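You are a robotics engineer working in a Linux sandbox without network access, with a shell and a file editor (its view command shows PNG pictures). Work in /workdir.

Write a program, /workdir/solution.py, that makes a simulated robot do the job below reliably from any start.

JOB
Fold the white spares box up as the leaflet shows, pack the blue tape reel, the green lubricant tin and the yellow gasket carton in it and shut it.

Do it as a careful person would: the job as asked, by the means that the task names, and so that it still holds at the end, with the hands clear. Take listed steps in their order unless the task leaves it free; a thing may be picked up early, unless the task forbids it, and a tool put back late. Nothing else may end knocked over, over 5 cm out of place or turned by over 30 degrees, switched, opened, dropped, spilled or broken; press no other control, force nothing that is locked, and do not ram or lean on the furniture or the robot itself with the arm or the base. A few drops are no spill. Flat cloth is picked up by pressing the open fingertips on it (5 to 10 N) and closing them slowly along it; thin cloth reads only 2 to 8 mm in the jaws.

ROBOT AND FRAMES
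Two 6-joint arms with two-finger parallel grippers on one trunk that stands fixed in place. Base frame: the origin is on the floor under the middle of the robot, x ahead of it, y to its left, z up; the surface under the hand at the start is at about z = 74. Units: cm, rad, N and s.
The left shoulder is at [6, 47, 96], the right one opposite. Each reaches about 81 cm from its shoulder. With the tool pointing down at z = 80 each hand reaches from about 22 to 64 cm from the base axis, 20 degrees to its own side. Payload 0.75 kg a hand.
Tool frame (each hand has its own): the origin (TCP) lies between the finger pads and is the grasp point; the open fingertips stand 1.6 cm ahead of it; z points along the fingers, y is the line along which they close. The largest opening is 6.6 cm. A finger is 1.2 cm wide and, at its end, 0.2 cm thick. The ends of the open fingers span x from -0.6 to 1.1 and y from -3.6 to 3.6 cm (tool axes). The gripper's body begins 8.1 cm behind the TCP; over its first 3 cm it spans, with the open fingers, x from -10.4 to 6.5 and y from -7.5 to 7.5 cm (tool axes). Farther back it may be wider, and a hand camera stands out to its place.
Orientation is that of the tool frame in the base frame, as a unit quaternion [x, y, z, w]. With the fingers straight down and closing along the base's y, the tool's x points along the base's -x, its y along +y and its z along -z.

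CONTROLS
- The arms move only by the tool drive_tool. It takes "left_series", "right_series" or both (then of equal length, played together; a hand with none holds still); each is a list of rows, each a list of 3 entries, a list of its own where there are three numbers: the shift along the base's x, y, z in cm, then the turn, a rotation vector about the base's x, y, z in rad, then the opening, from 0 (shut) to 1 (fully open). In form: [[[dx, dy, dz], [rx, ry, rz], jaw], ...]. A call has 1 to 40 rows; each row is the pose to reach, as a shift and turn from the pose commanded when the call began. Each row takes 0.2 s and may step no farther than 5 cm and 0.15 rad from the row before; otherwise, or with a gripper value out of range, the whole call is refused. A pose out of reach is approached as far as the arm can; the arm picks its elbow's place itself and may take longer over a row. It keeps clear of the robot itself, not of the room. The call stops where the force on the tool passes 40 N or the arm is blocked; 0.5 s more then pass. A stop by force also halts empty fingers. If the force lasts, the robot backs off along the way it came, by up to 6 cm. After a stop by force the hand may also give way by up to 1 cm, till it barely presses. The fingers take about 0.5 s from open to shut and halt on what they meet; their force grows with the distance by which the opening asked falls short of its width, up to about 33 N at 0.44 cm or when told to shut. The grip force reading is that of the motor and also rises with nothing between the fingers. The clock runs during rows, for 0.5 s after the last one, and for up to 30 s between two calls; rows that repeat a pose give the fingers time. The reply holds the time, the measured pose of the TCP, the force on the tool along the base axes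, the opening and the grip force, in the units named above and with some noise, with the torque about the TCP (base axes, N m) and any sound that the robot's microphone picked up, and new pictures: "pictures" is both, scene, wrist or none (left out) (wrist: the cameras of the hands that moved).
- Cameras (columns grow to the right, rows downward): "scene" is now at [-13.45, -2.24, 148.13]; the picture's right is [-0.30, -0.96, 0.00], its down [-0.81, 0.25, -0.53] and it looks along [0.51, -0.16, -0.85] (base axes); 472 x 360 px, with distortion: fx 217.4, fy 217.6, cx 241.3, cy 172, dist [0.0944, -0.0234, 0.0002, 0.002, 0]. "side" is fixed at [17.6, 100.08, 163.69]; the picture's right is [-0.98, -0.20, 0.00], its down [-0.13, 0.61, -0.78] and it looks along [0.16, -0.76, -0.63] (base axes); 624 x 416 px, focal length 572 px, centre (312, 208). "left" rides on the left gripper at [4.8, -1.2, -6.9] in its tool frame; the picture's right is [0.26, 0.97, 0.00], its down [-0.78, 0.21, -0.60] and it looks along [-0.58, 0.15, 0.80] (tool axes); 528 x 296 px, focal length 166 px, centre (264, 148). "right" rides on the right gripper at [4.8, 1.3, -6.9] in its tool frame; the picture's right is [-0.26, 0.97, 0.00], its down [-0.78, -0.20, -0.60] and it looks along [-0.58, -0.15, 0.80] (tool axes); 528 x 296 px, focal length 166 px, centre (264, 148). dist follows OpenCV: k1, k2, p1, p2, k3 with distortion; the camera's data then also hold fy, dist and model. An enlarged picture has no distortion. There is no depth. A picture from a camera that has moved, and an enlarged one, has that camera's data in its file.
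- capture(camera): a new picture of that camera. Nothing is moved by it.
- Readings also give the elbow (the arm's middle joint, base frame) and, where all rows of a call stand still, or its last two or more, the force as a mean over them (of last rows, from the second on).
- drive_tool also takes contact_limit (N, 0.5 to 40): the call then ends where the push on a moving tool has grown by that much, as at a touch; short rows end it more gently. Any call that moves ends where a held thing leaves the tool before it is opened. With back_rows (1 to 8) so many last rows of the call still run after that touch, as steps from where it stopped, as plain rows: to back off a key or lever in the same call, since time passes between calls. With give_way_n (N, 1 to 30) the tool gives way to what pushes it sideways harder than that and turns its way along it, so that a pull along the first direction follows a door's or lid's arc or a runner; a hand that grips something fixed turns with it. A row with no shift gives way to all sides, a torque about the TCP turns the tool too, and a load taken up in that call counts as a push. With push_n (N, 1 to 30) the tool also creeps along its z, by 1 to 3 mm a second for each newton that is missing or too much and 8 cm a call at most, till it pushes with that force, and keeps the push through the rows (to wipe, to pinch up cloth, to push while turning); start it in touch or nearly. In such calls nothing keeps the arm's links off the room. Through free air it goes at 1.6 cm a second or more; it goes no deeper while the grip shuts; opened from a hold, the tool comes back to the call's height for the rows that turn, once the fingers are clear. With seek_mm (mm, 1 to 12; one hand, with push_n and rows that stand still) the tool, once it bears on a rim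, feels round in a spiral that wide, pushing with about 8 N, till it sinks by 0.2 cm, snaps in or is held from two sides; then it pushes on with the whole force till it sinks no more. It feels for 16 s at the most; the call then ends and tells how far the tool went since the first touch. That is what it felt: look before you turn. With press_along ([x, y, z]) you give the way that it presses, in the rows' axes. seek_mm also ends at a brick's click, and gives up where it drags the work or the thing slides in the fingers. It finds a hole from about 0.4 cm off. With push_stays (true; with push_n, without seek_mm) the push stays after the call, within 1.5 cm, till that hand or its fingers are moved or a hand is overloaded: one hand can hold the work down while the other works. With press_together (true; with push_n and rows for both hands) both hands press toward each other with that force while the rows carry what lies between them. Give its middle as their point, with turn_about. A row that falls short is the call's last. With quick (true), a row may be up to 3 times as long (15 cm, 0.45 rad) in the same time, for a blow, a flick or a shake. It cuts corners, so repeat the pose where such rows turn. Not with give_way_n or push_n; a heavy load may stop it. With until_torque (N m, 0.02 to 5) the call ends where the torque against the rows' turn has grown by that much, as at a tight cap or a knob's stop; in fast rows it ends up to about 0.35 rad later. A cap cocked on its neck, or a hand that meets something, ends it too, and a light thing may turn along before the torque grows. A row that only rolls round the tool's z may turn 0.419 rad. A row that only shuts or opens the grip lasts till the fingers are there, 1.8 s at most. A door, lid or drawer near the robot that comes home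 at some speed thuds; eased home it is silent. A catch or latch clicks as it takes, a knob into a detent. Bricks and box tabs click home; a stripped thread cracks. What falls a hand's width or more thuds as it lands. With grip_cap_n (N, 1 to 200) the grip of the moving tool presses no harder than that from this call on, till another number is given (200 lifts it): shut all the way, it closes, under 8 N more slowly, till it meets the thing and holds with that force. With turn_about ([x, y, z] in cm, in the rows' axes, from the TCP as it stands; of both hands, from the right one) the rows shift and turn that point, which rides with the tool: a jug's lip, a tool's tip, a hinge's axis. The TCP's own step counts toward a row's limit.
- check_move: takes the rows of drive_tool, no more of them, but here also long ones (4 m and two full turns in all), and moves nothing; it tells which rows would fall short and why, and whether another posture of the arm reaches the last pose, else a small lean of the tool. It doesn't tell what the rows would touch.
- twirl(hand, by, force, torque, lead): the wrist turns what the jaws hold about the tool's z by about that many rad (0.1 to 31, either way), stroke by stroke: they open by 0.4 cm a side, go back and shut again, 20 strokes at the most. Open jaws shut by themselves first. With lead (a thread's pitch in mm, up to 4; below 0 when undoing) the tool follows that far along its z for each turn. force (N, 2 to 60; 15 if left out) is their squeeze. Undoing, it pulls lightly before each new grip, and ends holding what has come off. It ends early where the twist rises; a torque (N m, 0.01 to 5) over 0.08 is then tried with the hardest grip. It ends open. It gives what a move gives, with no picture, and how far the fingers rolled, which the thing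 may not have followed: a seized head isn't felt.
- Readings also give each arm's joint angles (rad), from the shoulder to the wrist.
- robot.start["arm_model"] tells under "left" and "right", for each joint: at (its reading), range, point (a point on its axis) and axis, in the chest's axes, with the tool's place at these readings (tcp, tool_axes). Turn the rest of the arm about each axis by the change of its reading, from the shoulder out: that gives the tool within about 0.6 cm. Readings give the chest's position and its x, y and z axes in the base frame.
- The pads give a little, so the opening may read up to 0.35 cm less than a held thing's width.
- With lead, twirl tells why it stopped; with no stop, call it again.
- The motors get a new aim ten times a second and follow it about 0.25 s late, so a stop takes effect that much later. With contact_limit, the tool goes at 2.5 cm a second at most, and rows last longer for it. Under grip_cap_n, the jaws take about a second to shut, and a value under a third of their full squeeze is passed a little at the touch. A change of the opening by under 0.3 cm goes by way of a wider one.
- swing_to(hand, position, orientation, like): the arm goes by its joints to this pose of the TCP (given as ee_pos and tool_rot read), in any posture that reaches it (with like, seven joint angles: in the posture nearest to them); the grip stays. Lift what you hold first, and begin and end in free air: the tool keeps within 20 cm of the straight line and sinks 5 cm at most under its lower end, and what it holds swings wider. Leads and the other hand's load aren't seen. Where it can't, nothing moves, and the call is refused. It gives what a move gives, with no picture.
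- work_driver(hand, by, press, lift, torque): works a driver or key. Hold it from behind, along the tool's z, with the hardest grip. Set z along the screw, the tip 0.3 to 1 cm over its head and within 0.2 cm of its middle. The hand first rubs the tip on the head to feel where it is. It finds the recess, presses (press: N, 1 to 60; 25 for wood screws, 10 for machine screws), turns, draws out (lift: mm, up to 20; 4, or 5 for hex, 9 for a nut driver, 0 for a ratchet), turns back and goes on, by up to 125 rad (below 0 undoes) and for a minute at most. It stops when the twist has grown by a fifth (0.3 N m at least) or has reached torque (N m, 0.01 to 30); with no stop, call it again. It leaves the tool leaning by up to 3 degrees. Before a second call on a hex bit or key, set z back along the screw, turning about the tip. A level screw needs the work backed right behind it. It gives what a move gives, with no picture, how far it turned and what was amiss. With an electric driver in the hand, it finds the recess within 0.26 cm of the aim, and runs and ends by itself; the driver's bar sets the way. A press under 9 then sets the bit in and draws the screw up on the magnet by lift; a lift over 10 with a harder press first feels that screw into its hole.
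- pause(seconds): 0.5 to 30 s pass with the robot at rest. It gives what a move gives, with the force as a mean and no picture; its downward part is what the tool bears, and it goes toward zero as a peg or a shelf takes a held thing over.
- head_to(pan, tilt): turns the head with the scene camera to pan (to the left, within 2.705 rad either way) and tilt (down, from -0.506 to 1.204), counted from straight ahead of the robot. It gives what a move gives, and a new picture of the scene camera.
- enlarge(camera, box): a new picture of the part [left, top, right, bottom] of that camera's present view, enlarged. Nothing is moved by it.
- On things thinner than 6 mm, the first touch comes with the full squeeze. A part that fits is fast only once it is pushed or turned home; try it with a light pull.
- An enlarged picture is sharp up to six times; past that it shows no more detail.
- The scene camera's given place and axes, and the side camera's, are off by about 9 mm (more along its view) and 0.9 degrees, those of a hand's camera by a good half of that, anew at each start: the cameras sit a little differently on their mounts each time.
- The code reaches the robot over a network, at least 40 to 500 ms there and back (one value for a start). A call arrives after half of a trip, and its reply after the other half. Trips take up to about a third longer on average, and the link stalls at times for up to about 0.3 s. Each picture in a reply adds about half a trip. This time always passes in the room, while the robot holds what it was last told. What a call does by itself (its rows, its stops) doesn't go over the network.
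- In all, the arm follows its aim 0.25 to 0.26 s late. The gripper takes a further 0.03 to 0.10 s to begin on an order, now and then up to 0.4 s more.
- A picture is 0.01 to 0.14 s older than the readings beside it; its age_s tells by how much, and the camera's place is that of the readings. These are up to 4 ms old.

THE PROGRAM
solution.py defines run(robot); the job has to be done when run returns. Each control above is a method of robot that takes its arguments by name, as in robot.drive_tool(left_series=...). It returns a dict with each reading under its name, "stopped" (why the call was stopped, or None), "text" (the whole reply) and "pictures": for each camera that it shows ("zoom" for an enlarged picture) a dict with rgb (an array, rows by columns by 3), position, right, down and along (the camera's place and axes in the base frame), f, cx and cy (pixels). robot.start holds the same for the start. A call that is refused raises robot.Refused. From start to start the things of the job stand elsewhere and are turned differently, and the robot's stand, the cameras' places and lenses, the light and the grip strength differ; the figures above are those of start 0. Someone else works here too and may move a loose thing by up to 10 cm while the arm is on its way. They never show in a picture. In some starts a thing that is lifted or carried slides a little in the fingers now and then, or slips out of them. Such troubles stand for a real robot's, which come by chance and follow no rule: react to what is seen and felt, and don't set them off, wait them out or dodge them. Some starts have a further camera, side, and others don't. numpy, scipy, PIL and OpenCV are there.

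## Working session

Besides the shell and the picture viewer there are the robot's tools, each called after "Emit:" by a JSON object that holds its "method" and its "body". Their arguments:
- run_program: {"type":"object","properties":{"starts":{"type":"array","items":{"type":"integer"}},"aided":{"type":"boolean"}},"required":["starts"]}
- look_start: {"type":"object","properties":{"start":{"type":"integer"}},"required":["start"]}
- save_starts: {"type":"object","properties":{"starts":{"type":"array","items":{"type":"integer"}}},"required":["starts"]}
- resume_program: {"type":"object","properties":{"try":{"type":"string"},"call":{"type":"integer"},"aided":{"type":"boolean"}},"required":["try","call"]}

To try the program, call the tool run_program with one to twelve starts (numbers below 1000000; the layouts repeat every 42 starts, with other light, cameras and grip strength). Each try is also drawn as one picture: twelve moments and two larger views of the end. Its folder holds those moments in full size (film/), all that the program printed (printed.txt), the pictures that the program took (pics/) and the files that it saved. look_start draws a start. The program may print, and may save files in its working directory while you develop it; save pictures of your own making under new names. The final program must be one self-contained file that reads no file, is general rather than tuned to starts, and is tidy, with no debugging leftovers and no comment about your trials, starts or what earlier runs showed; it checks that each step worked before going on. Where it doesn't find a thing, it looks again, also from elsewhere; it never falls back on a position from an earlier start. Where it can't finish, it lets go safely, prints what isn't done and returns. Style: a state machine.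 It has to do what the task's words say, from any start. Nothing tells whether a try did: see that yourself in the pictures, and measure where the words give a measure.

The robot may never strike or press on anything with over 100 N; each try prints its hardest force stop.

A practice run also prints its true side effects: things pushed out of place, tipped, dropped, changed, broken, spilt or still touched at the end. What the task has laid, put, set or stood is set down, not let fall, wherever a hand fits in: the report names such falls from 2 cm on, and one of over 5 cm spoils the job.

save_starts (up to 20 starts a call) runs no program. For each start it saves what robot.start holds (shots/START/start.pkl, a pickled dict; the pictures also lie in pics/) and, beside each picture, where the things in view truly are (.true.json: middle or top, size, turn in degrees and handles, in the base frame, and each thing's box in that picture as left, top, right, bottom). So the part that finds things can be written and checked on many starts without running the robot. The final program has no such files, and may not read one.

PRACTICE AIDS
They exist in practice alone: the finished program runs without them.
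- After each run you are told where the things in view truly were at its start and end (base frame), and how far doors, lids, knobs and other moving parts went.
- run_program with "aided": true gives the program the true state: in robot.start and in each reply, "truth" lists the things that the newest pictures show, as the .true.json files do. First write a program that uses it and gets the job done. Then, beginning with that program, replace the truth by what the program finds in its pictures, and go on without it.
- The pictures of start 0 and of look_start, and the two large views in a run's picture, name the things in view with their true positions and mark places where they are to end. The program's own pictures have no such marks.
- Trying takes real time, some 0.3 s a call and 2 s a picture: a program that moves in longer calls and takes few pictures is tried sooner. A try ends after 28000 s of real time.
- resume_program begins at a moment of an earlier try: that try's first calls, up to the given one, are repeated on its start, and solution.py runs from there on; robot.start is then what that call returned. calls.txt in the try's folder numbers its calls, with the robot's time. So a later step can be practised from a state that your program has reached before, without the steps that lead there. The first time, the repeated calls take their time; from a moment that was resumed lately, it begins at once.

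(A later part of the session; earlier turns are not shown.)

```bash
cd /workdir; cat src/work.py src/steps.py
```

```text
# ---------------------------------------------------------------- working at the box
UP, U, V = np.eye(3)[[2, 0, 1]]
DOWN = axes(-UP, -U)
TOO_DEAR = 25.0


def straddle(out, tilt, side, sway=0, swing=0):
    """Tool axes with the finger on this side of the tool toward `out`, and higher than the other by the tilt.

    The hand sways about the line of the tips and swings about the upright (degrees)."""
    t, s, w = np.radians([tilt, sway, swing])
    y = out * np.cos(t) + UP * np.sin(t)
    z = turn(y * s) @ (out * np.sin(t) - UP * np.cos(t))
    return turn(UP * w) @ np.c_[np.cross(side * y, z), side * y, z]


def finger_at(point, R, finger, width=OPENING):
    """The pose in which the fingertip on this side is at the point."""
    return point - finger * width / 2 * R[:, 1], R


def back_off(pose, by):
    return pose[0] - by * pose[1][:, 2], pose[1]


def raised(pose, by):
    return pose[0] + by * UP, pose[1]


class Bench:
    """The robot together with what it knows of the box. Places are in the box frame unless named otherwise."""

    def __init__(self, robot):
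        self.robot = robot
        self.rig = Rig(robot)
        self.left, self.right = (self.rig.arms[h] for h in HANDS)
        self.box = self.cal = self.scene = None

    def rest(self, arm):
        return arm.posture(np.array([30, 42 if arm is self.left else -42, 102.0]), DOWN)

    def park(self, *arms):
        for arm in arms or (self.left, self.right):
            if np.abs(arm.goal - self.rest(arm)).max() > 0.15:
                self.travel(arm, self.rest(arm), OPENING)

    def enlarge(self, points, margin=10):
        px = self.scene.project(points)
        size = np.array(self.scene.rgb.shape[1::-1])
        low, high = np.clip(px.min(0) - margin, 0, size - 20), np.clip(px.max(0) + margin, 20, size)
        return self.robot.enlarge(camera='scene', box=[int(v) for v in (*low, *high)])['pictures']['zoom']

    def calibrate(self):
        rig = self.rig
        self.park()
        self.scene = View(rig.take(self.robot.head_to(pan=0.25, tilt=0.95))['pictures']['scene'])
        self.box, score = find_blank(self.scene)
        outline = np.c_[SAMPLES[:, 1:3], np.zeros(len(SAMPLES))]
        self.cal = cal = Calibration(rig, self.box, self.enlarge(self.box.world(outline)))
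        cal.refine([0])
        for arm in rig.arms.values():
            mounts = []
            for q in cal.postures(arm, 5):
                rig.follow(arm, [q], step=3.5, hold=1, pictures='wrist')
                cal.add(arm, rig.reply['pictures'][arm.hand])
                if len(mounts) < 2:
                    pic = self.robot.enlarge(camera=arm.hand, box=[164, 60, 364, 172])['pictures']['zoom']
                    mount, share = camera_on_fingers(arm, pic)
                    if share > 0.85:
                        mounts.append(mount)
                        cal.fingers[arm.hand] = np.mean(mounts, 0)
                cal.refine([len(cal.shots) - 1])
            self.park(arm)
        print(cal.refine())

    # -- poses in the box frame
    def pose(self, tip, R=None):
        return self.box.world(tip), None if R is None else self.box.R @ R

    def tip(self, arm, finger=0):
        return self.box.local(arm.finger(finger))

    def other(self, arm):
        return self.right if arm is self.left else self.left

    def hand_cost(self, poses, card):
        """What it costs to have the hand's body in these poses, near the table, the stand or the card's points."""
        gaps = [min(clearance(*pose), block_gap(card, pose)) for pose in (self.pose(*pose) for pose in poses)]
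        return np.exp((1.0 - min(gaps)) / 0.35)

    def arm_cost(self, arm, poses):
        """How badly the arm would do with these poses, and its postures in them."""
        path = [arm.posture(*self.pose(*poses[0]))]
        for pose in poses[1:]:
            path.append(None if path[-1] is None else arm.solve(*self.pose(*pose), path[-1]))
        if path[-1] is None:
            return np.inf, None
        q = np.array(path)
        margins = np.abs(arm.limits - q[..., None]).min(2) / [0.05, 0.06, 0.1, 0.2, 0.1, 0.3]
        costs = (3 * np.exp(-margins).sum(1) + np.exp((0.65 - q[:, 2]) / 0.15) + np.exp((0.3 - np.abs(q[:, 4])) / 0.1)
                 + (q[:, 3] / 2) ** 2)
        return costs.max() + 0.5 * np.abs(np.diff(q[:, 3])).sum(), q

    def rank(self, options, card, count=1):
        """The cheapest of the options (cost, arm, poses, choice), each as (cost, arm, poses, choice, postures)."""
        options = sorted(((cost + self.hand_cost(poses, card), *rest, poses, choice) for cost, *rest, poses, choice in options),
                         key=lambda o: o[0])
        best = []
        for cost, arm, poses, choice in options:
            if cost > (best[-1][0] if len(best) == count else TOO_DEAR):
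                break
            more, path = self.arm_cost(arm, poses)
            if cost + more < TOO_DEAR:
                best = sorted(best + [(cost + more, arm, poses, choice, path)], key=lambda o: o[0])[:count]
        return best

    def arm_gap(self, arm, q, width, other_q, other_width):
        """How far two arms in these postures stay apart."""
        a, b = arm.forward(q), self.other(arm).forward(other_q)
        forearms = [np.linspace(m[2][2], m[2][4], 9) for m in (a, b)]
        return min(hand_gap(a[:2], width, b[:2], other_width), block_gap(forearms[0], b[:2]) - 4, block_gap(forearms[1], a[:2]) - 4,
                   np.linalg.norm(forearms[0][:, None] - forearms[1], axis=2).min() - 8)

    def room(self, arm, q, width, card):
        """How far the arm in this posture stays from everything."""
        other, pose = self.other(arm), arm.forward(q)[:2]
        return min(clearance(*pose), block_gap(card, pose, np.vstack([BLOCKS, finger_blocks(width)])), pose[0][2] - TABLE - 2.5,
                   self.arm_gap(arm, q, width, other.q, other.width))

    def travel(self, arm, q, width=None):
        """Goes by the joints to a posture in free air, by way of higher ones if need be."""
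        width = arm.jaw * OPENING if width is None else width
        card = self.box.outline() if self.box else np.zeros((1, 3))
        wide = max(width, arm.width)

        def lifted(posture, by):
            return posture - by * np.array([0, 0.02, 0, 0, 0, 0])

        ways = [[q]] + [[lifted(arm.goal, by), lifted(q, by), q] for by in (5, 10, 18)]
        ways += [[lifted(arm.goal, by), self.rest(arm), lifted(q, by), q] for by in (0, 10)]
        needed = min(1.5, self.room(arm, q, wide, card) - 0.3, self.room(arm, arm.goal, wide, card) - 0.3)
        best = (-np.inf, None)
        for way in ways:
            stops = [arm.goal] + way
            room = min(self.room(arm, p, wide, card) for a, b in zip(stops, stops[1:])
                       for p in np.linspace(a, b, int(np.abs(b - a).max() / 0.1) + 2))
            best = max(best, (room, way), key=lambda b: b[0])
            if room >= needed:
                break
        if len(best[1]) > 1: print('   travel via', len(best[1]), round(best[0], 1), round(needed, 1))
        stopped = self.rig.follow(arm, best[1], step=3.5, width=width, push=np.zeros(3), hold=1)
        self.rig.anchor(arm)
        if stopped:
            raise Failed(f'the {arm.hand} hand met something on its way')

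    def go(self, arm, *poses, **options):
        return self.rig.move(arm, *[self.pose(*pose) for pose in poses], **options)

    def trace(self, arm, poses, widths=None, pushes=None, **options):
        """Goes through poses that lie close together, each with its opening and push."""
        path = [arm.goal]
        for pose in poses:
            path.append(self.rig.line(arm, [self.pose(*pose)], path[-1])[-1])
        return self.rig.follow(arm, path[1:], width=widths, push=None if pushes is None else pushes @ self.box.R.T, **options)

    def bear(self, arm, force, finger=0, **options):
        return self.rig.bear(arm, self.box.R @ np.array(force, float), finger, **options)

    def leave(self, arm, by=6.0):
        """Draws the hand back along its fingers and up."""
        self.rig.anchor(arm)
        self.rig.move(arm, (arm.tip + 0.5 * UP - 0.5 * arm.R[:, 2], None), (arm.tip + by * (0.6 * UP - 0.7 * arm.R[:, 2]), None),
                      step=2, push=np.zeros(3))


# ---------------------------------------------------------------- the folds
PIN_FORCE, PINCH_FORCE, HOLD_FORCE = 24.0, 14.0, 20.0
CREASE_STIFFNESS = 0.035        # N cm for each degree of spring and each cm of crease


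def spring(angle, rest=0.0):
    """By how many degrees a crease springs back from this angle."""
    return float(np.clip(angle - rest, 0, 7.6 + 0.39 * angle))


class Flap:
    """A panel to fold: the middle of its crease, the way out from there, its length and width, and its parent's normal."""

    def __init__(self, name, crease, out, length, width, up=UP):
        self.name, self.out, self.length, self.width, self.up = name, out, length, width, up
        self.crease, self.along = np.array([*crease, CARD / 2][:3]), np.cross(up, out)

    def normal(self, angle):
        """The way in which its outer face is pushed to fold it."""
        return self.up * np.cos(np.radians(angle)) - self.out * np.sin(np.radians(angle))

    def face(self, angle, radius, offset=0.0, off=0.0):
        """A point of its outer face, or `off` that face."""
        return self.crease + offset * self.along + radius * self.normal(angle - 90) - (CARD / 2 + off) * self.normal(angle)

    def angle_at(self, point, off=0.0):
        """The angle at which the point lies so far off its outer face."""
        x, y = (point - self.crease) @ self.out, (point - self.crease) @ self.up
        return (np.degrees(np.arctan2(y, x) + np.arcsin(min((CARD / 2 + off) / np.hypot(x, y), 1))) + 90) % 360 - 90

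    def push(self, angle, rest, radius):
        return self.normal(angle) * spring(angle, rest) * CREASE_STIFFNESS * self.width / radius


SIDES = [Flap('sideL', (-9.15, 0), -U, 4.37, 11.1), Flap('sideR', (9.15, 0), U, 4.37, 11.1)]
WINGS = [Flap('wingL', (-8.7, 16.7), -U, 3.55, 9.5), Flap('wingR', (8.7, 16.7), U, 3.55, 9.5)]
FRONT = Flap('inner', (0, -10.22), -V, 4.7, 17.6)
TUCK = Flap('flap', (0, 21.0), V, 3.45, 16.4)


class Job(Bench):
    def approach(self, arm, pose, width, back, near=0.9):
        """Brings the hand from afar to a pose, by way of the one `back`."""
        self.travel(arm, arm.posture(*self.pose(*back)), width)
        self.go(arm, (pose[0] + near * unit(back[0] - pose[0]), pose[1]), step=2)
        self.rig.settle(arm)
        self.go(arm, pose)

    def lift(self, flap, offsets=(0, 2, -2)):
        """Bends a flap that lies flat up a little: one finger pins the card, the other grips the flap's edge and rises."""
        tilt, top = -3.5, 38
        options = []
        for offset in offsets:
            pin = flap.crease + offset * flap.along - (OPENING - flap.length - 0.5) * flap.out + CARD / 2 * UP
            for arm, side, sway in product((self.left, self.right), (1, -1), (0, 7, -7)):
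                first, last = (finger_at(pin, straddle(flap.out, t, side, sway), -side, w) for t, w in ((tilt, OPENING), (top, 5)))
                options.append((0.1 * abs(offset) + 0.2 * abs(sway), arm, [raised(first, 6), first, last], (pin, side, sway)))
        cost, arm, poses, (pin, side, sway), _ = self.only(self.rank(options, self.box.outline()), 'lift the ' + flap.name)
        print('   lift', flap.name, arm.hand, round(cost, 1), pin, side, sway)

        def pivot(moves, asked, **options):
            return self.trace(arm, [finger_at(pin, straddle(flap.out, t, side, sway), -side, w) for t, w in moves], asked, **options)

        self.park(self.other(arm))
        self.approach(arm, poses[1], OPENING, poses[0])
        self.bear(arm, -PIN_FORCE * UP)
        for _ in range(4):
            drop = (self.tip(arm, -side) - self.tip(arm, side))[2]
            if 0.26 < drop < 0.36:
                break
            tilt += np.clip((drop - 0.31) * 14, -2.5, 2.5)
            pivot([(tilt, OPENING)], OPENING); self.log(arm, 'level')
        self.rig.grip(arm, 0, grip_cap_n=PINCH_FORCE); self.log(arm, 'shut')
        pin[:2] = self.tip(arm, -side)[:2]
        arm.pushing = -side
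        for tilt, less in ((8, 0), (22, 2), (top, 6)):
            arm.push = self.box.R @ ((less - PIN_FORCE) * UP - (2 - less / 2) * flap.out)
            pivot([(tilt, arm.width - 0.05)], 0, step=0.6); self.log(arm)
            if arm.width < flap.length - 0.6:
                break
        self.rig.anchor(arm)
        pin[:2] = self.tip(arm, -side)[:2]
        pivot([(tilt, w) for w in np.linspace(arm.width, OPENING, 4)[1:]], np.linspace(arm.width, OPENING, 4)[1:], pushes=-4 * UP)
        self.leave(arm)

    def only(self, ranked, what):
        if not ranked:
            raise Failed(f'no hand can reach to {what}')
        return ranked[0]

    def pair(self, options, width, places, card, what):
        """The best way to work with one hand while the other one holds the card down on one of the places."""
        holds, solved, best = {}, {}, (TOO_DEAR,)
        for cost, arm, poses, choice, path in self.rank(options, card, 6):
            other, order = self.other(arm), list(poses)
            if other not in holds:
                holds[other] = self.holds(other, places, card)
            for number, (hold_cost, hold, opening) in enumerate(holds[other]):
                if cost + hold_cost > best[0]:
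                    break
                least = 2.0 - 0.5 * np.log(best[0] - cost - hold_cost)
                tight = next((i for i, pose in enumerate(order) if hand_gap(pose, width, hold[1], opening) < least), None)
                if tight is not None:
                    order.insert(0, order.pop(tight))
                    continue
                if (other, number) not in solved:
                    solved[other, number] = self.arm_cost(other, hold)
                more, postures = solved[other, number]
                if cost + hold_cost + more < best[0]:
                    gap = min(self.arm_gap(arm, q, width, postures[1], opening) for q in path)
                    total = cost + hold_cost + more + np.exp((2.0 - gap) / 0.5)
                    if total < best[0]:
                        best = (total, arm, poses, choice, (hold, opening), cost, hold_cost + more, gap)
        if len(best) == 1:
            raise Failed(f'the two hands cannot reach to {what}')
        print('   pair', what, best[1].hand, np.round([best[0], *best[5:]], 1), np.round(best[3], 2), 'hold', best[4][0][1][0], best[4][0][1][1][:, 2], best[4][1])
        return best[1:5]

    def holds(self, arm, places, card):
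        """The ways to set both fingertips down side by side around one of the places: (cost, poses, opening)."""
        options, standing = [], card[card[:, 2] > self.box.origin[2] + 0.9]
        for cost, place in places:
            reach = self.box.R.T @ unit((self.box.world(place) - arm.points[0]) * [1, 1, 0])
            for slant, swing, side in product((10, 22, 32, 42), np.linspace(-1.2, 1.2, 7), (1, -1)):
                toward = turn(UP * swing) @ reach
                pose = (place + 0.15 * UP, axes(lean(slant, toward), side * toward))
                for width in (5.0, 3.0, 1.0):
                    if block_gap(standing, self.pose(*pose), finger_blocks(width)) > 0.6:
                        options.append((cost + (slant / 45) ** 2 + 0.4 * (5 - width) + self.hand_cost([pose], card),
                                        [back_off(raised(pose, 3), 4), pose], width))
                        break
        return sorted(options, key=lambda o: o[0])

    def hold(self, arm, poses, width, against):
        """Presses the card onto the table, and a little against the way in which it will be pushed."""
        self.approach(arm, poses[1], width, poses[0])
        self.bear(arm, -HOLD_FORCE * UP - against)

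    def sweep(self, arm, flap, end, R, radius, offset=0.0, finger=0, stride=16):
        """Pushes a panel round its crease, each stride from where the fingertip has got to; returns the angle reached."""
        def off(angle):
            return 0.0 if finger else 0.55 * abs(flap.normal(angle) @ R[:, 0]) + 0.2 * abs(flap.normal(angle) @ R[:, 1])

        rest, arm.pushing = self.box.angles[flap.name], finger
        angle = flap.angle_at(self.tip(arm, finger))
        for _ in range(20):
            angle = flap.angle_at(self.tip(arm, finger), off(angle))
            print(f'[{angle:.0f} r{np.linalg.norm(np.cross(self.tip(arm, finger) - flap.crease, flap.along)):.1f}]', end='')
            if angle > end - 3:
                break
            aim = min(angle + stride, end + 2)
            self.rig.anchor(arm)
            if self.trace(arm, [finger_at(flap.face(aim, radius, offset, off(aim)), R, finger)], pushes=flap.push(aim, rest, radius)):
                break
        self.peek(); self.log(arm)
        self.rig.take(self.robot.pause(seconds=6)); self.peek()
        self.rig.anchor(arm)
        back = [finger_at(flap.face(a, radius, offset, off(a)), R, finger) for a in np.linspace(angle, 0.5 * angle, 5)[1:]]
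        self.trace(arm, back, pushes=np.outer([0.5, 0.2, 0, 0], flap.push(angle, rest, radius)), step=1.5)
        return angle

    def fold(self, flap, angle, places, offsets=(0, 2, -2)):
        """Scoops a lifted flap up with one finger and pushes it over to this angle."""
        start, slant, radius = self.box.angles[flap.name], 45, flap.length - 1.1

        def stroke(offset, side, swing):
            R = straddle(flap.out, -slant, side, 0, swing)
            points = [flap.face(a, flap.length, offset) + 1.1 * R[:, 2] for a in np.linspace(start, 90 - slant, 4)]
            points[0][2] = max(points[0][2], 0.3)
            entry = np.r_[(flap.face(start, flap.length, offset) + flap.out)[:2], points[0][2]]
            return [finger_at(p, R, side) for p in [entry + 5 * UP, entry] + points + [flap.face(a, radius, offset) for a in (90, angle)]]

        options = [(0.1 * abs(offset) + (swing / 20) ** 2, arm, [stroke(offset, side, swing)[i] for i in (0, 1, 5, 6, 7)], (offset, side, swing))
                   for offset, arm, side, swing in product(offsets, (self.left, self.right), (1, -1), (0, 15, -15, 30, -30))]
        card = np.vstack([self.box.outline(**{flap.name: a}) for a in (start, 90, angle)])
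        arm, _, (offset, side, swing), hold = self.pair(options, OPENING, places, card, 'fold the ' + flap.name)
        other, poses = self.other(arm), stroke(offset, side, swing)
        self.park(arm)
        self.hold(other, *hold, -3 * flap.out)
        self.approach(arm, poses[1], OPENING, poses[0])
        arm.pushing = side
        self.trace(arm, poses[2:6], pushes=np.array([flap.push(a, start, radius) for a in np.linspace(start, 90 - slant, 4)]))
        self.sweep(arm, flap, angle, poses[0][1], radius, offset, side)
        self.leave(arm)
        self.leave(other)

    def fold_ear(self, name, angle):
        """Grips an ear of a standing side from above and twists it round its crease."""
        su, sv = (1 if name[-1] == 'R' else -1), (1 if name[-2] == 'B' else -1)
        side, start = PANELS[name][0], self.box.angles[name]

        def grasp(wall, ear, finger, tilt):
            F, t = panel_frames({side: wall, name: ear})[name]
            z = F @ [-su * np.cos(tilt), np.sin(tilt), 0]
            return F @ [su * 11.2, sv * 8.6, CARD / 2] + t, np.c_[np.cross(finger * F[:, 2], z), finger * F[:, 2], z]

        def stroke(wall, finger, tilt, count):
            first = grasp(self.box.angles[side], start, finger, tilt)
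            return [back_off(first, 5), first] + [grasp(wall, a, finger, tilt) for a in np.linspace(start, angle, count + 1)[1:]]

        options = [(4 * tilt ** 2 + abs(wall - 88) / 8, arm, stroke(wall, finger, tilt, 4), (wall, finger, tilt))
                   for arm, wall, finger, tilt in product((self.left, self.right), (76, 82, 88), (1, -1), (0, 0.25, -0.25))]
        places = [(0.03 * (6 + su * u), np.array([u, v, CARD])) for u in (-su * 5, -su * 2.5, 0) for v in (-3, 0, 3)]
        arm, _, choice, hold = self.pair(options, 2.5, places, self.box.outline(), 'fold the ' + name)
        other, poses = self.other(arm), stroke(*choice, 12)
        self.park(arm)
        self.hold(other, *hold, 0 * U)
        self.approach(arm, poses[1], 2.5, poses[0], near=3)
        self.rig.grip(arm, 0, grip_cap_n=200)
        for part in (poses[2:6], poses[6:10], poses[10:]):
            self.rig.anchor(arm)
            self.trace(arm, part)
        self.log(arm); self.peek(); print(self.rig.reply[arm.hand + '_ft_torque'][2])
        self.rig.anchor(arm)
        self.trace(arm, poses[-2:7:-1] + [grasp(self.box.angles[side], angle / 2, *choice[1:])], step=1.5)
        self.rig.grip(arm, 2.0)
        self.leave(arm)
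        self.leave(other)

    def track(self, holder, was):
        """Lets the box follow the hand that holds it down; `was` is where that hand stood on it."""
        self.box.origin[:2] += (self.box.R @ (self.tip(holder) - was))[:2]

    def roll(self):
        """Raises the front wall, rolls its top and inner panel over the ears and pinches the tabs home."""
        edge = folded(self.box.angles, 'inner', 0, -14.92, 0)[1:]
        # Each stop: the outer (1) or inner (-1) finger, its place (v, w), the slant, the opening, the push (v, w).
        scoop = [(1, edge + [-1, 5], 45, 6.6, (0, 0)), (1, (edge[0] - 1, 0.45), 45, 6.6, (0, 0)), (1, (edge[0] + 0.9, 0.45), 45, 6.6, (0, 0)),
                 (1, (-13.0, 2.2), 45, 6.6, (0.5, 1)), (1, (-11.8, 4.3), 45, 6.6, (1.5, 1.5)), (1, (-10.0, 6.0), 45, 6.6, (3, 1)),
                 (1, (-8.0, 6.6), 45, 6.6, (3.5, 0)), (1, (-13, 6.0), 45, 6.6, (0, 0)), (1, (-17, 7.0), 45, 6.6, (0, 0))]
        press = [(-1, (-14.5, 5.2), 53, 4.5, (0, 0)), (-1, (-12, 5.4), 53, 4.5, (0.5, 0)), (-1, (-9.8, 6.5), 53, 4.5, (1.5, 0.5)),
                 (-1, (-7.5, 7.0), 53, 4.7, (2, 0)), (-1, (-5.4, 7.0), 53, 4.9, (3, -1)), (-1, (-4.0, 6.7), 53, 4.7, (4, -2))]
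        for angle, wall in ((15, 82), (-2, 85), (-20, 87), (-38, 88), (-55, 88), (-70, 88)):
            crease = np.array([-5.91 - 4.9 * np.cos(np.radians(wall)), 5.0]) + np.array([0.5, -0.4]) * (20 - angle) / 90
            inner = crease + turn(UP * np.radians(angle))[:2, :2] @ [2.8, CARD / 2]
            outer = FRONT.face(wall, 2.8, 0)[1:] + [4.31, 0]
            outer[1] = min(outer[1], inner[1] - 0.22 * (inner[0] - outer[0]))
            span = inner - outer
            press.append((1, outer, np.degrees(np.arctan2(span[1], span[0])), np.linalg.norm(span), (4, -5 * np.cos(np.radians(angle)))))

        def pose(stop, offset, side, sway):
            finger, place, slant, width, _ = stop
            return finger_at(np.r_[offset, place], straddle(-V, -slant, side, sway), finger * side, width)

        options = [(0.1 * abs(offset) + (sway / 15) ** 2, arm, [pose(stop, offset, side, sway) for stop in scoop[:2] + scoop[6:7] + press[::5] + press[-1:]],
                    (offset, side, sway)) for offset, arm, side, sway in product((0, -1.5), (self.left, self.right), (1, -1), (0, 8, -8, 16, -16))]
        places = [(0.6 * v, np.array([u, v, CARD])) for u in (-1.5, 0, 1.5) for v in (1, 2.2, 3.4)]
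        arm, poses, choice, hold = self.pair(options, 4.5, places, self.box.outline(), 'roll the front wall')
        other, side = self.other(arm), choice[1]
        self.park(arm)
        self.hold(other, *hold, -3 * V)
        was = self.tip(other)
        self.approach(arm, poses[1], OPENING, poses[0])
        self.rig.grip(arm, OPENING, grip_cap_n=200)
        for stop in scoop[2:] + press:
            self.track(other, was)
            self.rig.anchor(arm)
            arm.pushing = stop[0] * side
            self.trace(arm, [pose(stop, *choice)], stop[3], np.r_[0, stop[4]])
            print(np.array(stop[1]), self.tip(arm, side)[1:], self.tip(arm, -side)[1:], (self.box.R.T @ arm.force).round(), self.box.origin[:2], end=''); self.peek((0, -6, 3), 12)
        self.rig.grip(arm, 0); self.log(arm); self.peek((0, -6, 3), 12)
        self.leave(other); self.peek((0, -6, 3), 12)
        self.rig.anchor(arm)
        self.trace(arm, [pose((1, (-6.05, 1.6), 0, 0.9, None), *choice)], 0, np.array([0, 0, -6.0])); self.log(arm); self.peek((0, -6, 3), 12)
        self.rig.anchor(arm)
        self.rig.follow(arm, [arm.goal], width=3.0, push=np.zeros(3)); self.peek((0, -6, 3), 12)
        self.leave(arm)

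    def wall_grasps(self):
        """The ways to grip a standing side from above: (cost, pose, the pose in which the side stands as it does now)."""
        for (name, su), v, finger, tilt in product((('sideL', -1), ('sideR', 1)), (2.5, 0, -2), (1, -1), (0, 0.3, -0.3, 0.55, -0.55)):
            if self.box.angles[name] > 55:
                F, t = panel_frames(self.box.angles)[name]
                z = F @ [-su * np.cos(tilt), np.sin(tilt), 0]
                yield (0.15 * abs(v - 2.5) + 2 * tilt ** 2,
                       (F @ [su * 11.2, v, CARD / 2] + t, np.c_[np.cross(finger * F[:, 2], z), finger * F[:, 2], z]))

    def carry(self, place, yaw):
        """Takes the box by a wall and slides it toward this place and turn, as far as one grip allows."""
        way = self.box.R.T @ np.r_[place - self.box.origin[:2], 0]
        spin = (yaw - self.box.yaw + np.pi) % (2 * np.pi) - np.pi

        def moved(pose, part, height=0.5):
            S = turn(UP * spin * part)
            return S @ pose[0] + way * part + height * UP, S @ pose[1]

        options = [(cost + 12 * (1 - part), arm, [back_off(pose, 5), pose, moved(pose, part / 2), moved(pose, part)], part)
                   for (cost, pose), arm, part in product(self.wall_grasps(), (self.left, self.right), (1, 0.75, 0.5))]
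        cost, arm, poses, part, _ = self.only(self.rank(options, np.zeros((1, 3))), 'carry the box')
        print('   carry', arm.hand, round(cost, 1), part, poses[1][0], poses[1][1][:, 2])
        self.park(self.other(arm))
        self.approach(arm, poses[1], 2.5, poses[0], near=3)
        self.rig.grip(arm, 0, grip_cap_n=200)
        tip, R = arm.tip, arm.R
        self.go(arm, *[moved(poses[1], p) for p in np.linspace(0, part, 7)], moved(poses[1], part, 0), step=1.5)
        self.rig.settle(arm, 0.2, 2); self.log(arm)
        S = turn(UP * rotvec(arm.R @ R.T)[2])
        self.box.origin[:2] = (arm.tip + S @ (self.box.origin - tip))[:2]
        self.box.R = S @ self.box.R
        self.rig.grip(arm, 2.5)
        self.leave(arm)

    def drag(self, to):
        """Slides the blank, pressing on its base, so that its middle comes to this place."""
        way = self.box.R.T @ np.r_[to - self.box.origin[:2], 0]
        options = []
        for arm, u, slant, roll in product((self.left, self.right), (0, 4, -4), (0, 12, 24), np.radians(np.arange(0, 360, 45))):
            place = np.array([u, 3, CARD + 0.1])
            reach = self.box.R.T @ unit((self.box.world(place) - arm.points[0]) * [1, 1, 0])
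            pose = (place, axes(lean(slant, reach), turn(UP * roll) @ reach))
            options.append((0.3 * abs(u) + (slant / 20) ** 2, arm, [raised(pose, 6), pose, (place + way, pose[1])], None))
        _, arm, poses, _, _ = self.only(self.rank(options, self.box.outline()), 'slide the blank')
        self.park(self.other(arm))
        self.approach(arm, poses[1], 0, poses[0])
        self.rig.bear(arm, -12 * UP); self.log(arm)
        way = self.box.R @ way
        goal = arm.tip + way
        for _ in range(20):
            left = (goal - arm.tip) * [1, 1, 0]
            if left @ unit(way) < 0.8:
                break
            self.rig.move(arm, (arm.tip + left * min(1, 4 / np.linalg.norm(left)), None), step=0.8, push=3 * unit(way) - 12 * UP)
        self.leave(arm)
```

```bash
cd /workdir; cat src/vision.py src/find.py
```

```text
# ---------------------------------------------------------------- the card model
# Box frame: origin on the table under the middle of the base, u to the right, v toward the lid, w up.
CARD = 0.28


def mirror(points):
    return [(-u, v) for u, v in points][::-1]


def both(points):
    return points + mirror(points)


_SIDE = [(9.15, -5.57), (13.52, -5.57), (13.52, 5.57), (9.15, 5.57)]
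_EAR_B = [(9.42, 5.57), (13.37, 5.57), (13.37, 8.55), (12.32, 10.56), (9.42, 10.56)]
_EAR_F = [(9.42, -5.57), (9.42, -11.09), (12.32, -11.09), (13.37, -9.1), (13.37, -5.57)]
_WING = [(8.7, 10.8), (9.3, 10.9), (10.0, 11.3), (11.0, 12.45), (12.25, 14.6), (12.25, 18.92), (8.7, 20.27)]
# name: (parent, a point of the crease, its axis, outline)
PANELS = {
    'base': (None, (0, 0), (1, 0), both([(9.15, -5.91), (9.15, 5.91)])),
    'sideR': ('base', (9.15, 0), (0, -1), _SIDE),
    'sideL': ('base', (-9.15, 0), (0, 1), mirror(_SIDE)),
    'earBR': ('sideR', (11, 5.57), (1, 0), _EAR_B),
    'earBL': ('sideL', (-11, 5.57), (1, 0), mirror(_EAR_B)),
    'earFR': ('sideR', (11, -5.57), (-1, 0), _EAR_F),
    'earFL': ('sideL', (-11, -5.57), (-1, 0), mirror(_EAR_F)),
    'front': ('base', (0, -5.91), (-1, 0), both([(9.3, -10.22), (9.3, -5.91)])),
    'top': ('front', (0, -10.22), (-1, 0), both([(8.9, -10.88), (8.9, -10.22)])),
    'inner': ('top', (0, -10.88), (-1, 0), both([(8.7, -14.92), (8.9, -10.88)])),
    'back': ('base', (0, 5.91), (1, 0), both([(9.15, 5.91), (9.15, 10.22)])),
    'lid': ('back', (0, 10.22), (1, 0), both([(8.8, 10.22), (8.8, 21.0)])),
    'wingR': ('lid', (8.7, 15), (0, -1), _WING),
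    'wingL': ('lid', (-8.7, 15), (0, 1), mirror(_WING)),
    'flap': ('lid', (0, 21.0), (1, 0), both([(8.2, 21.0), (7.1, 24.45)])),
}
NAMES = list(PANELS)
HINGES = NAMES[1:]


def lineage(name):
    return [] if name == 'base' else lineage(PANELS[name][0]) + [name]


def panel_frames(angles):
    """For each panel the turn and shift that carry its flat points to the folded box (angles in degrees)."""
    frames = {'base': (np.eye(3), np.zeros(3))}
    for name in HINGES:
        parent, point, axis, _ = PANELS[name]
        R0, t0 = frames[parent]
        pivot = np.array([*point, CARD / 2])
        R = turn(np.array([*axis, 0.0]) * np.radians(angles.get(name, 0.0)))
        frames[name] = (R0 @ R, t0 + R0 @ (pivot - R @ pivot))
    return frames


def folded(angles, name, u, v, w=CARD / 2):
    R, t = panel_frames(angles)[name]
    return R @ np.array([u, v, w]) + t


def _outline_samples(spacing=0.5):
    rows = []
    for k, name in enumerate(NAMES):
        poly = np.array(PANELS[name][3], float)
        for a, b in zip(poly, np.roll(poly, -1, 0)):
            length = np.linalg.norm(b - a)
            n = int(length / spacing)
            for s in (np.arange(n) + 0.5) / max(n, 1):
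                p, d = a + s * (b - a), (b - a) / length
                if name == 'inner' and p[1] < -14.9 and 3.1 < abs(p[0]) < 6.9:
                    if not 3.7 < abs(p[0]) < 6.3:
                        continue
                    p = p - [0, 0.33]
                rows.append([k, *p, *d])
    return np.array(rows)


def _half_planes(name):
    poly = cv2.convexHull(np.array(PANELS[name][3], np.float32))[:, 0].astype(float)
    d = np.roll(poly, -1, 0) - poly
    normal = np.c_[d[:, 1], -d[:, 0]] / np.linalg.norm(d, axis=1)[:, None]
    return normal, np.sum(normal * poly, 1)


SAMPLES = _outline_samples()
HALF_PLANES = [_half_planes(name) for name in NAMES]
MOVED_BY = np.array([[h in lineage(name) for h in HINGES] for name in NAMES])


def ray_hits(frames, eye, points):
    """Per point and panel, where the ray from the eye meets it (1 is at the point); inf where it misses."""
    out = np.full((len(points), len(NAMES)), np.inf)
    for k, name in enumerate(NAMES):
        R, t = frames[name]
        e, d = R.T @ (eye - t), (points - eye) @ R
        s = (CARD / 2 - e[2]) / np.where(np.abs(d[:, 2]) < 1e-9, 1e-9, d[:, 2])
        normal, offset = HALF_PLANES[k]
        inside = np.all((e[:2] + s[:, None] * d[:, :2]) @ normal.T < offset + 0.05, 1) & (s > 0)
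        out[inside, k] = s[inside]
    return out


# ---------------------------------------------------------------- cameras
class View:
    """A picture with its camera. A fit may move the camera about `pivot`, as far as `slack` (cm, rad) allows."""

    def __init__(self, pic, slack=(1e-3, 1e-5), pivot=None):
        self.rgb = np.asarray(pic['rgb'])
        self.R = Rot.from_matrix(np.c_[pic['right'], pic['down'], pic['along']]).as_matrix()
        self.eye = np.array(pic['position'], float)
        self.f = np.array([pic['f'], pic.get('fy', pic['f'])])
        self.c = np.array([pic['cx'], pic['cy']]) - 0.5
        self.dist = pic.get('dist')
        self.slack = slack
        self.pivot = self.eye.copy() if pivot is None else np.array(pivot, float)
        self.twist = np.zeros(6)
        log = np.log(self.rgb.astype(np.float32) + 6)
        self.light = cv2.GaussianBlur((log[..., 1] + log[..., 2]) / 2, (0, 0), 0.7)
        self.brown = cv2.GaussianBlur(log[..., 0] - log[..., 2], (0, 0), 1.0)
        self.white = np.percentile(self.light[::2, ::2], 97)
        self.tint = np.median(self.brown[self.light > self.white - 0.35])
        robot = ((self.light < self.white - 1.0) & (self.brown < self.tint + 0.2)).astype(np.uint8)
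        robot = cv2.morphologyEx(robot, cv2.MORPH_OPEN, np.ones((7, 7), np.uint8))
        self.hidden = cv2.dilate(robot, np.ones((5, 5), np.uint8)).astype(np.float32)

    def pose(self):
        R = turn(self.twist[3:])
        return R @ self.R, self.pivot + self.twist[:3] + R @ (self.eye - self.pivot)

    def project(self, points):
        R, eye = self.pose()
        d = (np.asarray(points, float) - eye) @ R
        z = np.maximum(d[..., 2], 1e-3)
        x, y = d[..., 0] / z, d[..., 1] / z
        if self.dist is not None:
            k1, k2, p1, p2, k3 = self.dist
            r = np.minimum(x * x + y * y, 3.0)
            g = 1 + r * (k1 + r * (k2 + r * k3))
            x, y = x * g + 2 * p1 * x * y + p2 * (r + 2 * x * x), y * g + p1 * (r + 2 * y * y) + 2 * p2 * x * y
        return np.stack([x, y], -1) * self.f + self.c

    def sample(self, image, px):
        px = px.astype(np.float32)
        return cv2.remap(image, px[..., 0], px[..., 1], cv2.INTER_LINEAR, borderMode=cv2.BORDER_REPLICATE)

    def inside(self, px, margin=2):
        h, w = self.rgb.shape[:2]
        return (px[..., 0] > margin) & (px[..., 0] < w - 1 - margin) & (px[..., 1] > margin) & (px[..., 1] < h - 1 - margin)


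class Box:
    """Where the box is (R, origin) and how far each crease is folded (degrees)."""

    def __init__(self, origin, yaw, angles=None):
        self.origin = np.array(origin, float)
        self.R = turn([0, 0, yaw])
        self.angles = {h: 0.0 for h in HINGES}
        self.angles.update(angles or {})

    def copy(self):
        other = Box(self.origin, 0, self.angles)
        other.R = self.R.copy()
        return other

    @property
    def yaw(self):
        return np.arctan2(self.R[1, 0], self.R[0, 0])

    def world(self, p):
        return np.asarray(p, float) @ self.R.T + self.origin

    def local(self, p):
        return (np.asarray(p, float) - self.origin) @ self.R

    def outline(self, **angles):
        """Points along all edges and creases, in the base frame."""
        frames = panel_frames({**self.angles, **angles})
        points = SAMPLES[::2]
        R, t = (np.array([frames[n][i] for n in NAMES])[points[:, 0].astype(int)] for i in (0, 1))
        return self.world(np.einsum('nij,nj->ni', R, np.c_[points[:, 1:3], np.full(len(points), CARD / 2)]) + t)


def visible_edges(box, view):
    """The outline points that the view shows: panel, place, pixel, outward pixel normal, and whether table lies beyond."""
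    frames = panel_frames(box.angles)
    eye = box.local(view.pose()[1])
    k = SAMPLES[:, 0].astype(int)
    R = np.array([frames[n][0] for n in NAMES])[k]
    t = np.array([frames[n][1] for n in NAMES])[k]
    mid = np.einsum('nij,nj->ni', R, np.c_[SAMPLES[:, 1:3], np.full(len(k), CARD / 2)]) + t
    along = np.einsum('nij,nj->ni', R[:, :, :2], SAMPLES[:, 3:5])
    ray = eye - mid
    ray /= np.linalg.norm(ray, axis=1)[:, None]
    facing = np.sum(R[:, :, 2] * ray, 1)
    point = mid + R[:, :, 2] * (np.sign(facing) * CARD / 2)[:, None]
    out = np.cross(along, ray) * np.sign(facing)[:, None]
    out /= np.linalg.norm(out, axis=1)[:, None] + 1e-9
    rows = np.arange(len(k))
    span = np.linalg.norm(eye - mid, axis=1)
    hits = ray_hits(frames, eye, mid - 0.1 * out)
    hits[rows, k] = np.inf
    seen = (hits.min(1) > 1 - 0.12 / span) & (np.abs(facing) > 0.15)
    beyond = (ray_hits(frames, eye, mid + 0.45 * out).min(1) - 1) * span
    near = (ray_hits(frames, eye, mid + 0.15 * out).min(1) - 1) * span
    table = np.isinf(beyond) & np.isinf(near)
    seen &= table | (np.minimum(beyond, near) > 1.2)
    world = box.world(point)
    px = view.project(world)
    normal = view.project(box.world(point + 0.05 * out)) - px
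    tangent = view.project(box.world(point + 0.05 * along)) - px
    tangent /= np.linalg.norm(tangent, axis=1)[:, None] + 1e-9
    normal -= tangent * np.sum(normal * tangent, 1)[:, None]
    normal /= np.linalg.norm(normal, axis=1)[:, None] + 1e-9
    seen &= view.inside(px) & ((world - view.pose()[1]) @ view.pose()[0][:, 2] > 2)
    seen &= view.sample(view.hidden, px[None])[0] < 0.5
    return k[seen], world[seen], px[seen], normal[seen], table[seen]


def edge_scores(view, px, normal, table, steps):
    """How much each step along the normal looks like the card's edge (0 to 1)."""
    pad = 4
    s = np.arange(steps[0] - pad, steps[-1] + pad + 1)
    line = px[:, None] + s[None, :, None] * normal[:, None]
    light, brown = view.sample(view.light, line), view.sample(view.brown, line)
    n = len(steps)

    def at(a, d):
        return a[:, pad + d:pad + d + n]

    drop = at(light, -1) - at(light, 1)
    wide = at(light, -3) - at(light, 3)
    browner = np.maximum(at(brown, 3), at(brown, 4)) - at(brown, -3)
    on_table = np.clip(wide / 0.4, 0, 1) * np.clip((browner - 0.08) / 0.15, 0, 1) * np.clip(drop / 0.3, 0, 1)
    pale = np.minimum(at(light, -4), at(light, 4)) > view.white - 0.95
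    on_card = 0.6 * np.clip((np.abs(drop) - 0.02) / 0.1, 0, 1) * pale * (np.abs(browner) < 0.25)
    strength = np.where(table[:, None], drop, np.abs(drop))
    left, right = np.roll(strength, 1, 1), np.roll(strength, -1, 1)
    peak = (strength >= left) & (strength > right)
    peak[:, [0, -1]] = False
    shift = np.clip(0.5 * (left - right) / np.minimum(left + right - 2 * strength, -1e-6), -0.5, 0.5)
    score = np.where(table[:, None], on_table, on_card) * peak * view.inside(line[:, pad:pad + n])
    return score, steps + shift


def fit(box, views, pose_slack=(1e-3, 1e-3, 1e-3, 1e-5, 1e-5, 1e-5), angle_slack=None, reach=1.5, rounds=14):
    """Moves the box, its creases and the cameras till the model's edges lie on those in the pictures.

    Returns the share of the edge points that found an edge, their number, and the covariance of the unknowns."""
    free = list(angle_slack or {})
    nb = 6 + len(free)
    sigma = np.concatenate([pose_slack, np.radians([angle_slack[h] for h in free])]
                           + [np.repeat(v.slack, 3) if len(v.slack) == 2 else v.slack for v in views])
    x = np.concatenate([np.zeros(nb)] + [v.twist for v in views])
    columns = [HINGES.index(h) for h in free]
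    for step in range(rounds):
        width = max(reach * 0.68 ** step, 0.03)
        H, g = np.diag(1 / sigma ** 2), -x / sigma ** 2
        frames = panel_frames(box.angles)
        found = total = 0
        for i, view in enumerate(views):
            k, world, px, normal, table = visible_edges(box, view)
            if len(k) == 0:
                continue
            grad = np.stack([np.sum((view.project(world + 0.01 * e) - px) * normal, 1) for e in np.eye(3)], 1) / 0.01
            spread = np.maximum(width * np.linalg.norm(grad, axis=1), 0.7)
            far = int(min(3 * spread.max(), 70)) + 2
            score, offset = edge_scores(view, px, normal, table, np.arange(-far, far + 1))
            like = score * np.exp(-0.5 * (offset / spread[:, None]) ** 2)
            mass = like.sum(1)
            residual = (like * offset).sum(1) / (mass + 1e-9)
            weight = mass / (mass + 0.15) / (spread ** 2 + 0.5) * 0.4
            J = np.zeros((len(k), len(x)))
            J[:, :3], J[:, 3:6] = grad, np.cross(world - box.origin, grad)
            for j, h in enumerate(free):
                R, t = frames[h]
                pivot, axis = box.world(R @ [*PANELS[h][1], CARD / 2] + t), box.R @ R @ [*PANELS[h][2], 0]
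                J[:, 6 + j] = np.cross(world - pivot, grad) @ axis * MOVED_BY[k, columns[j]]
            c = nb + 6 * i
            J[:, c:c + 3], J[:, c + 3:c + 6] = -grad, -np.cross(world - view.pivot - view.twist[:3], grad)
            H += J.T @ (J * weight[:, None])
            g += J.T @ (weight * residual)
            found += np.sum(mass > 0.2)
            total += len(k)
        d = np.linalg.solve(H, g)
        x += d
        box.origin = box.origin + d[:3]
        box.R = turn(d[3:6]) @ box.R
        for j, h in enumerate(free):
            box.angles[h] += np.degrees(d[6 + j])
        for i, view in enumerate(views):
            view.twist = x[nb + 6 * i:nb + 6 * i + 6].copy()
    return found / max(total, 1), found, np.linalg.inv(H)


# ---------------------------------------------------------------- finding the blank
MAP_X, MAP_Y, MAP_STEP = (5.0, 80.0), (-40.0, 65.0), 0.25


def map_points(height):
    x, y = np.meshgrid(np.arange(*MAP_X, MAP_STEP), np.arange(*MAP_Y, MAP_STEP), indexing='ij')
    return np.dstack([x, y, np.full_like(x, height)])


def find_blank(view):
    """The flat blank, as the turn and place at which its outline best parts white from table brown."""
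    px = view.project(map_points(TABLE + CARD))
    light, brown = view.sample(view.light, px), view.sample(view.brown, px)
    seen = view.inside(px)
    white_level = np.percentile(light[seen], 95)
    white = (light > white_level - 0.45) & seen
    table = (brown > np.median(brown[white]) + 0.25) & ~white & seen
    half = int(30 / MAP_STEP)
    white, table = (np.pad(m.astype(np.float32), half) for m in (white, table))
    best = (-np.inf,)
    for yaw in np.radians(np.arange(-180, 180, 4)):
        shape = np.zeros((2 * half + 1,) * 2, np.uint8)
        for _, _, _, outline in PANELS.values():
            corners = np.array(outline) @ turn([0, 0, yaw])[:2, :2].T / MAP_STEP + half
            cv2.fillPoly(shape, [np.round(corners[:, ::-1]).astype(np.int32)], 1)
        ring = (cv2.dilate(shape, np.ones((13, 13), np.uint8)) - shape).astype(np.float32)
        shape = shape.astype(np.float32)
        score = (cv2.matchTemplate(white, 0.3 * shape - ring, cv2.TM_CCORR)
                 + cv2.matchTemplate(table, ring - 1.5 * shape, cv2.TM_CCORR))
        i, j = np.unravel_index(np.argmax(score), score.shape)
        if score[i, j] > best[0]:
            best = (score[i, j], MAP_X[0] + i * MAP_STEP, MAP_Y[0] + j * MAP_STEP, yaw)
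    return Box([best[1], best[2], TABLE], best[3]), best[0] * MAP_STEP ** 2
```

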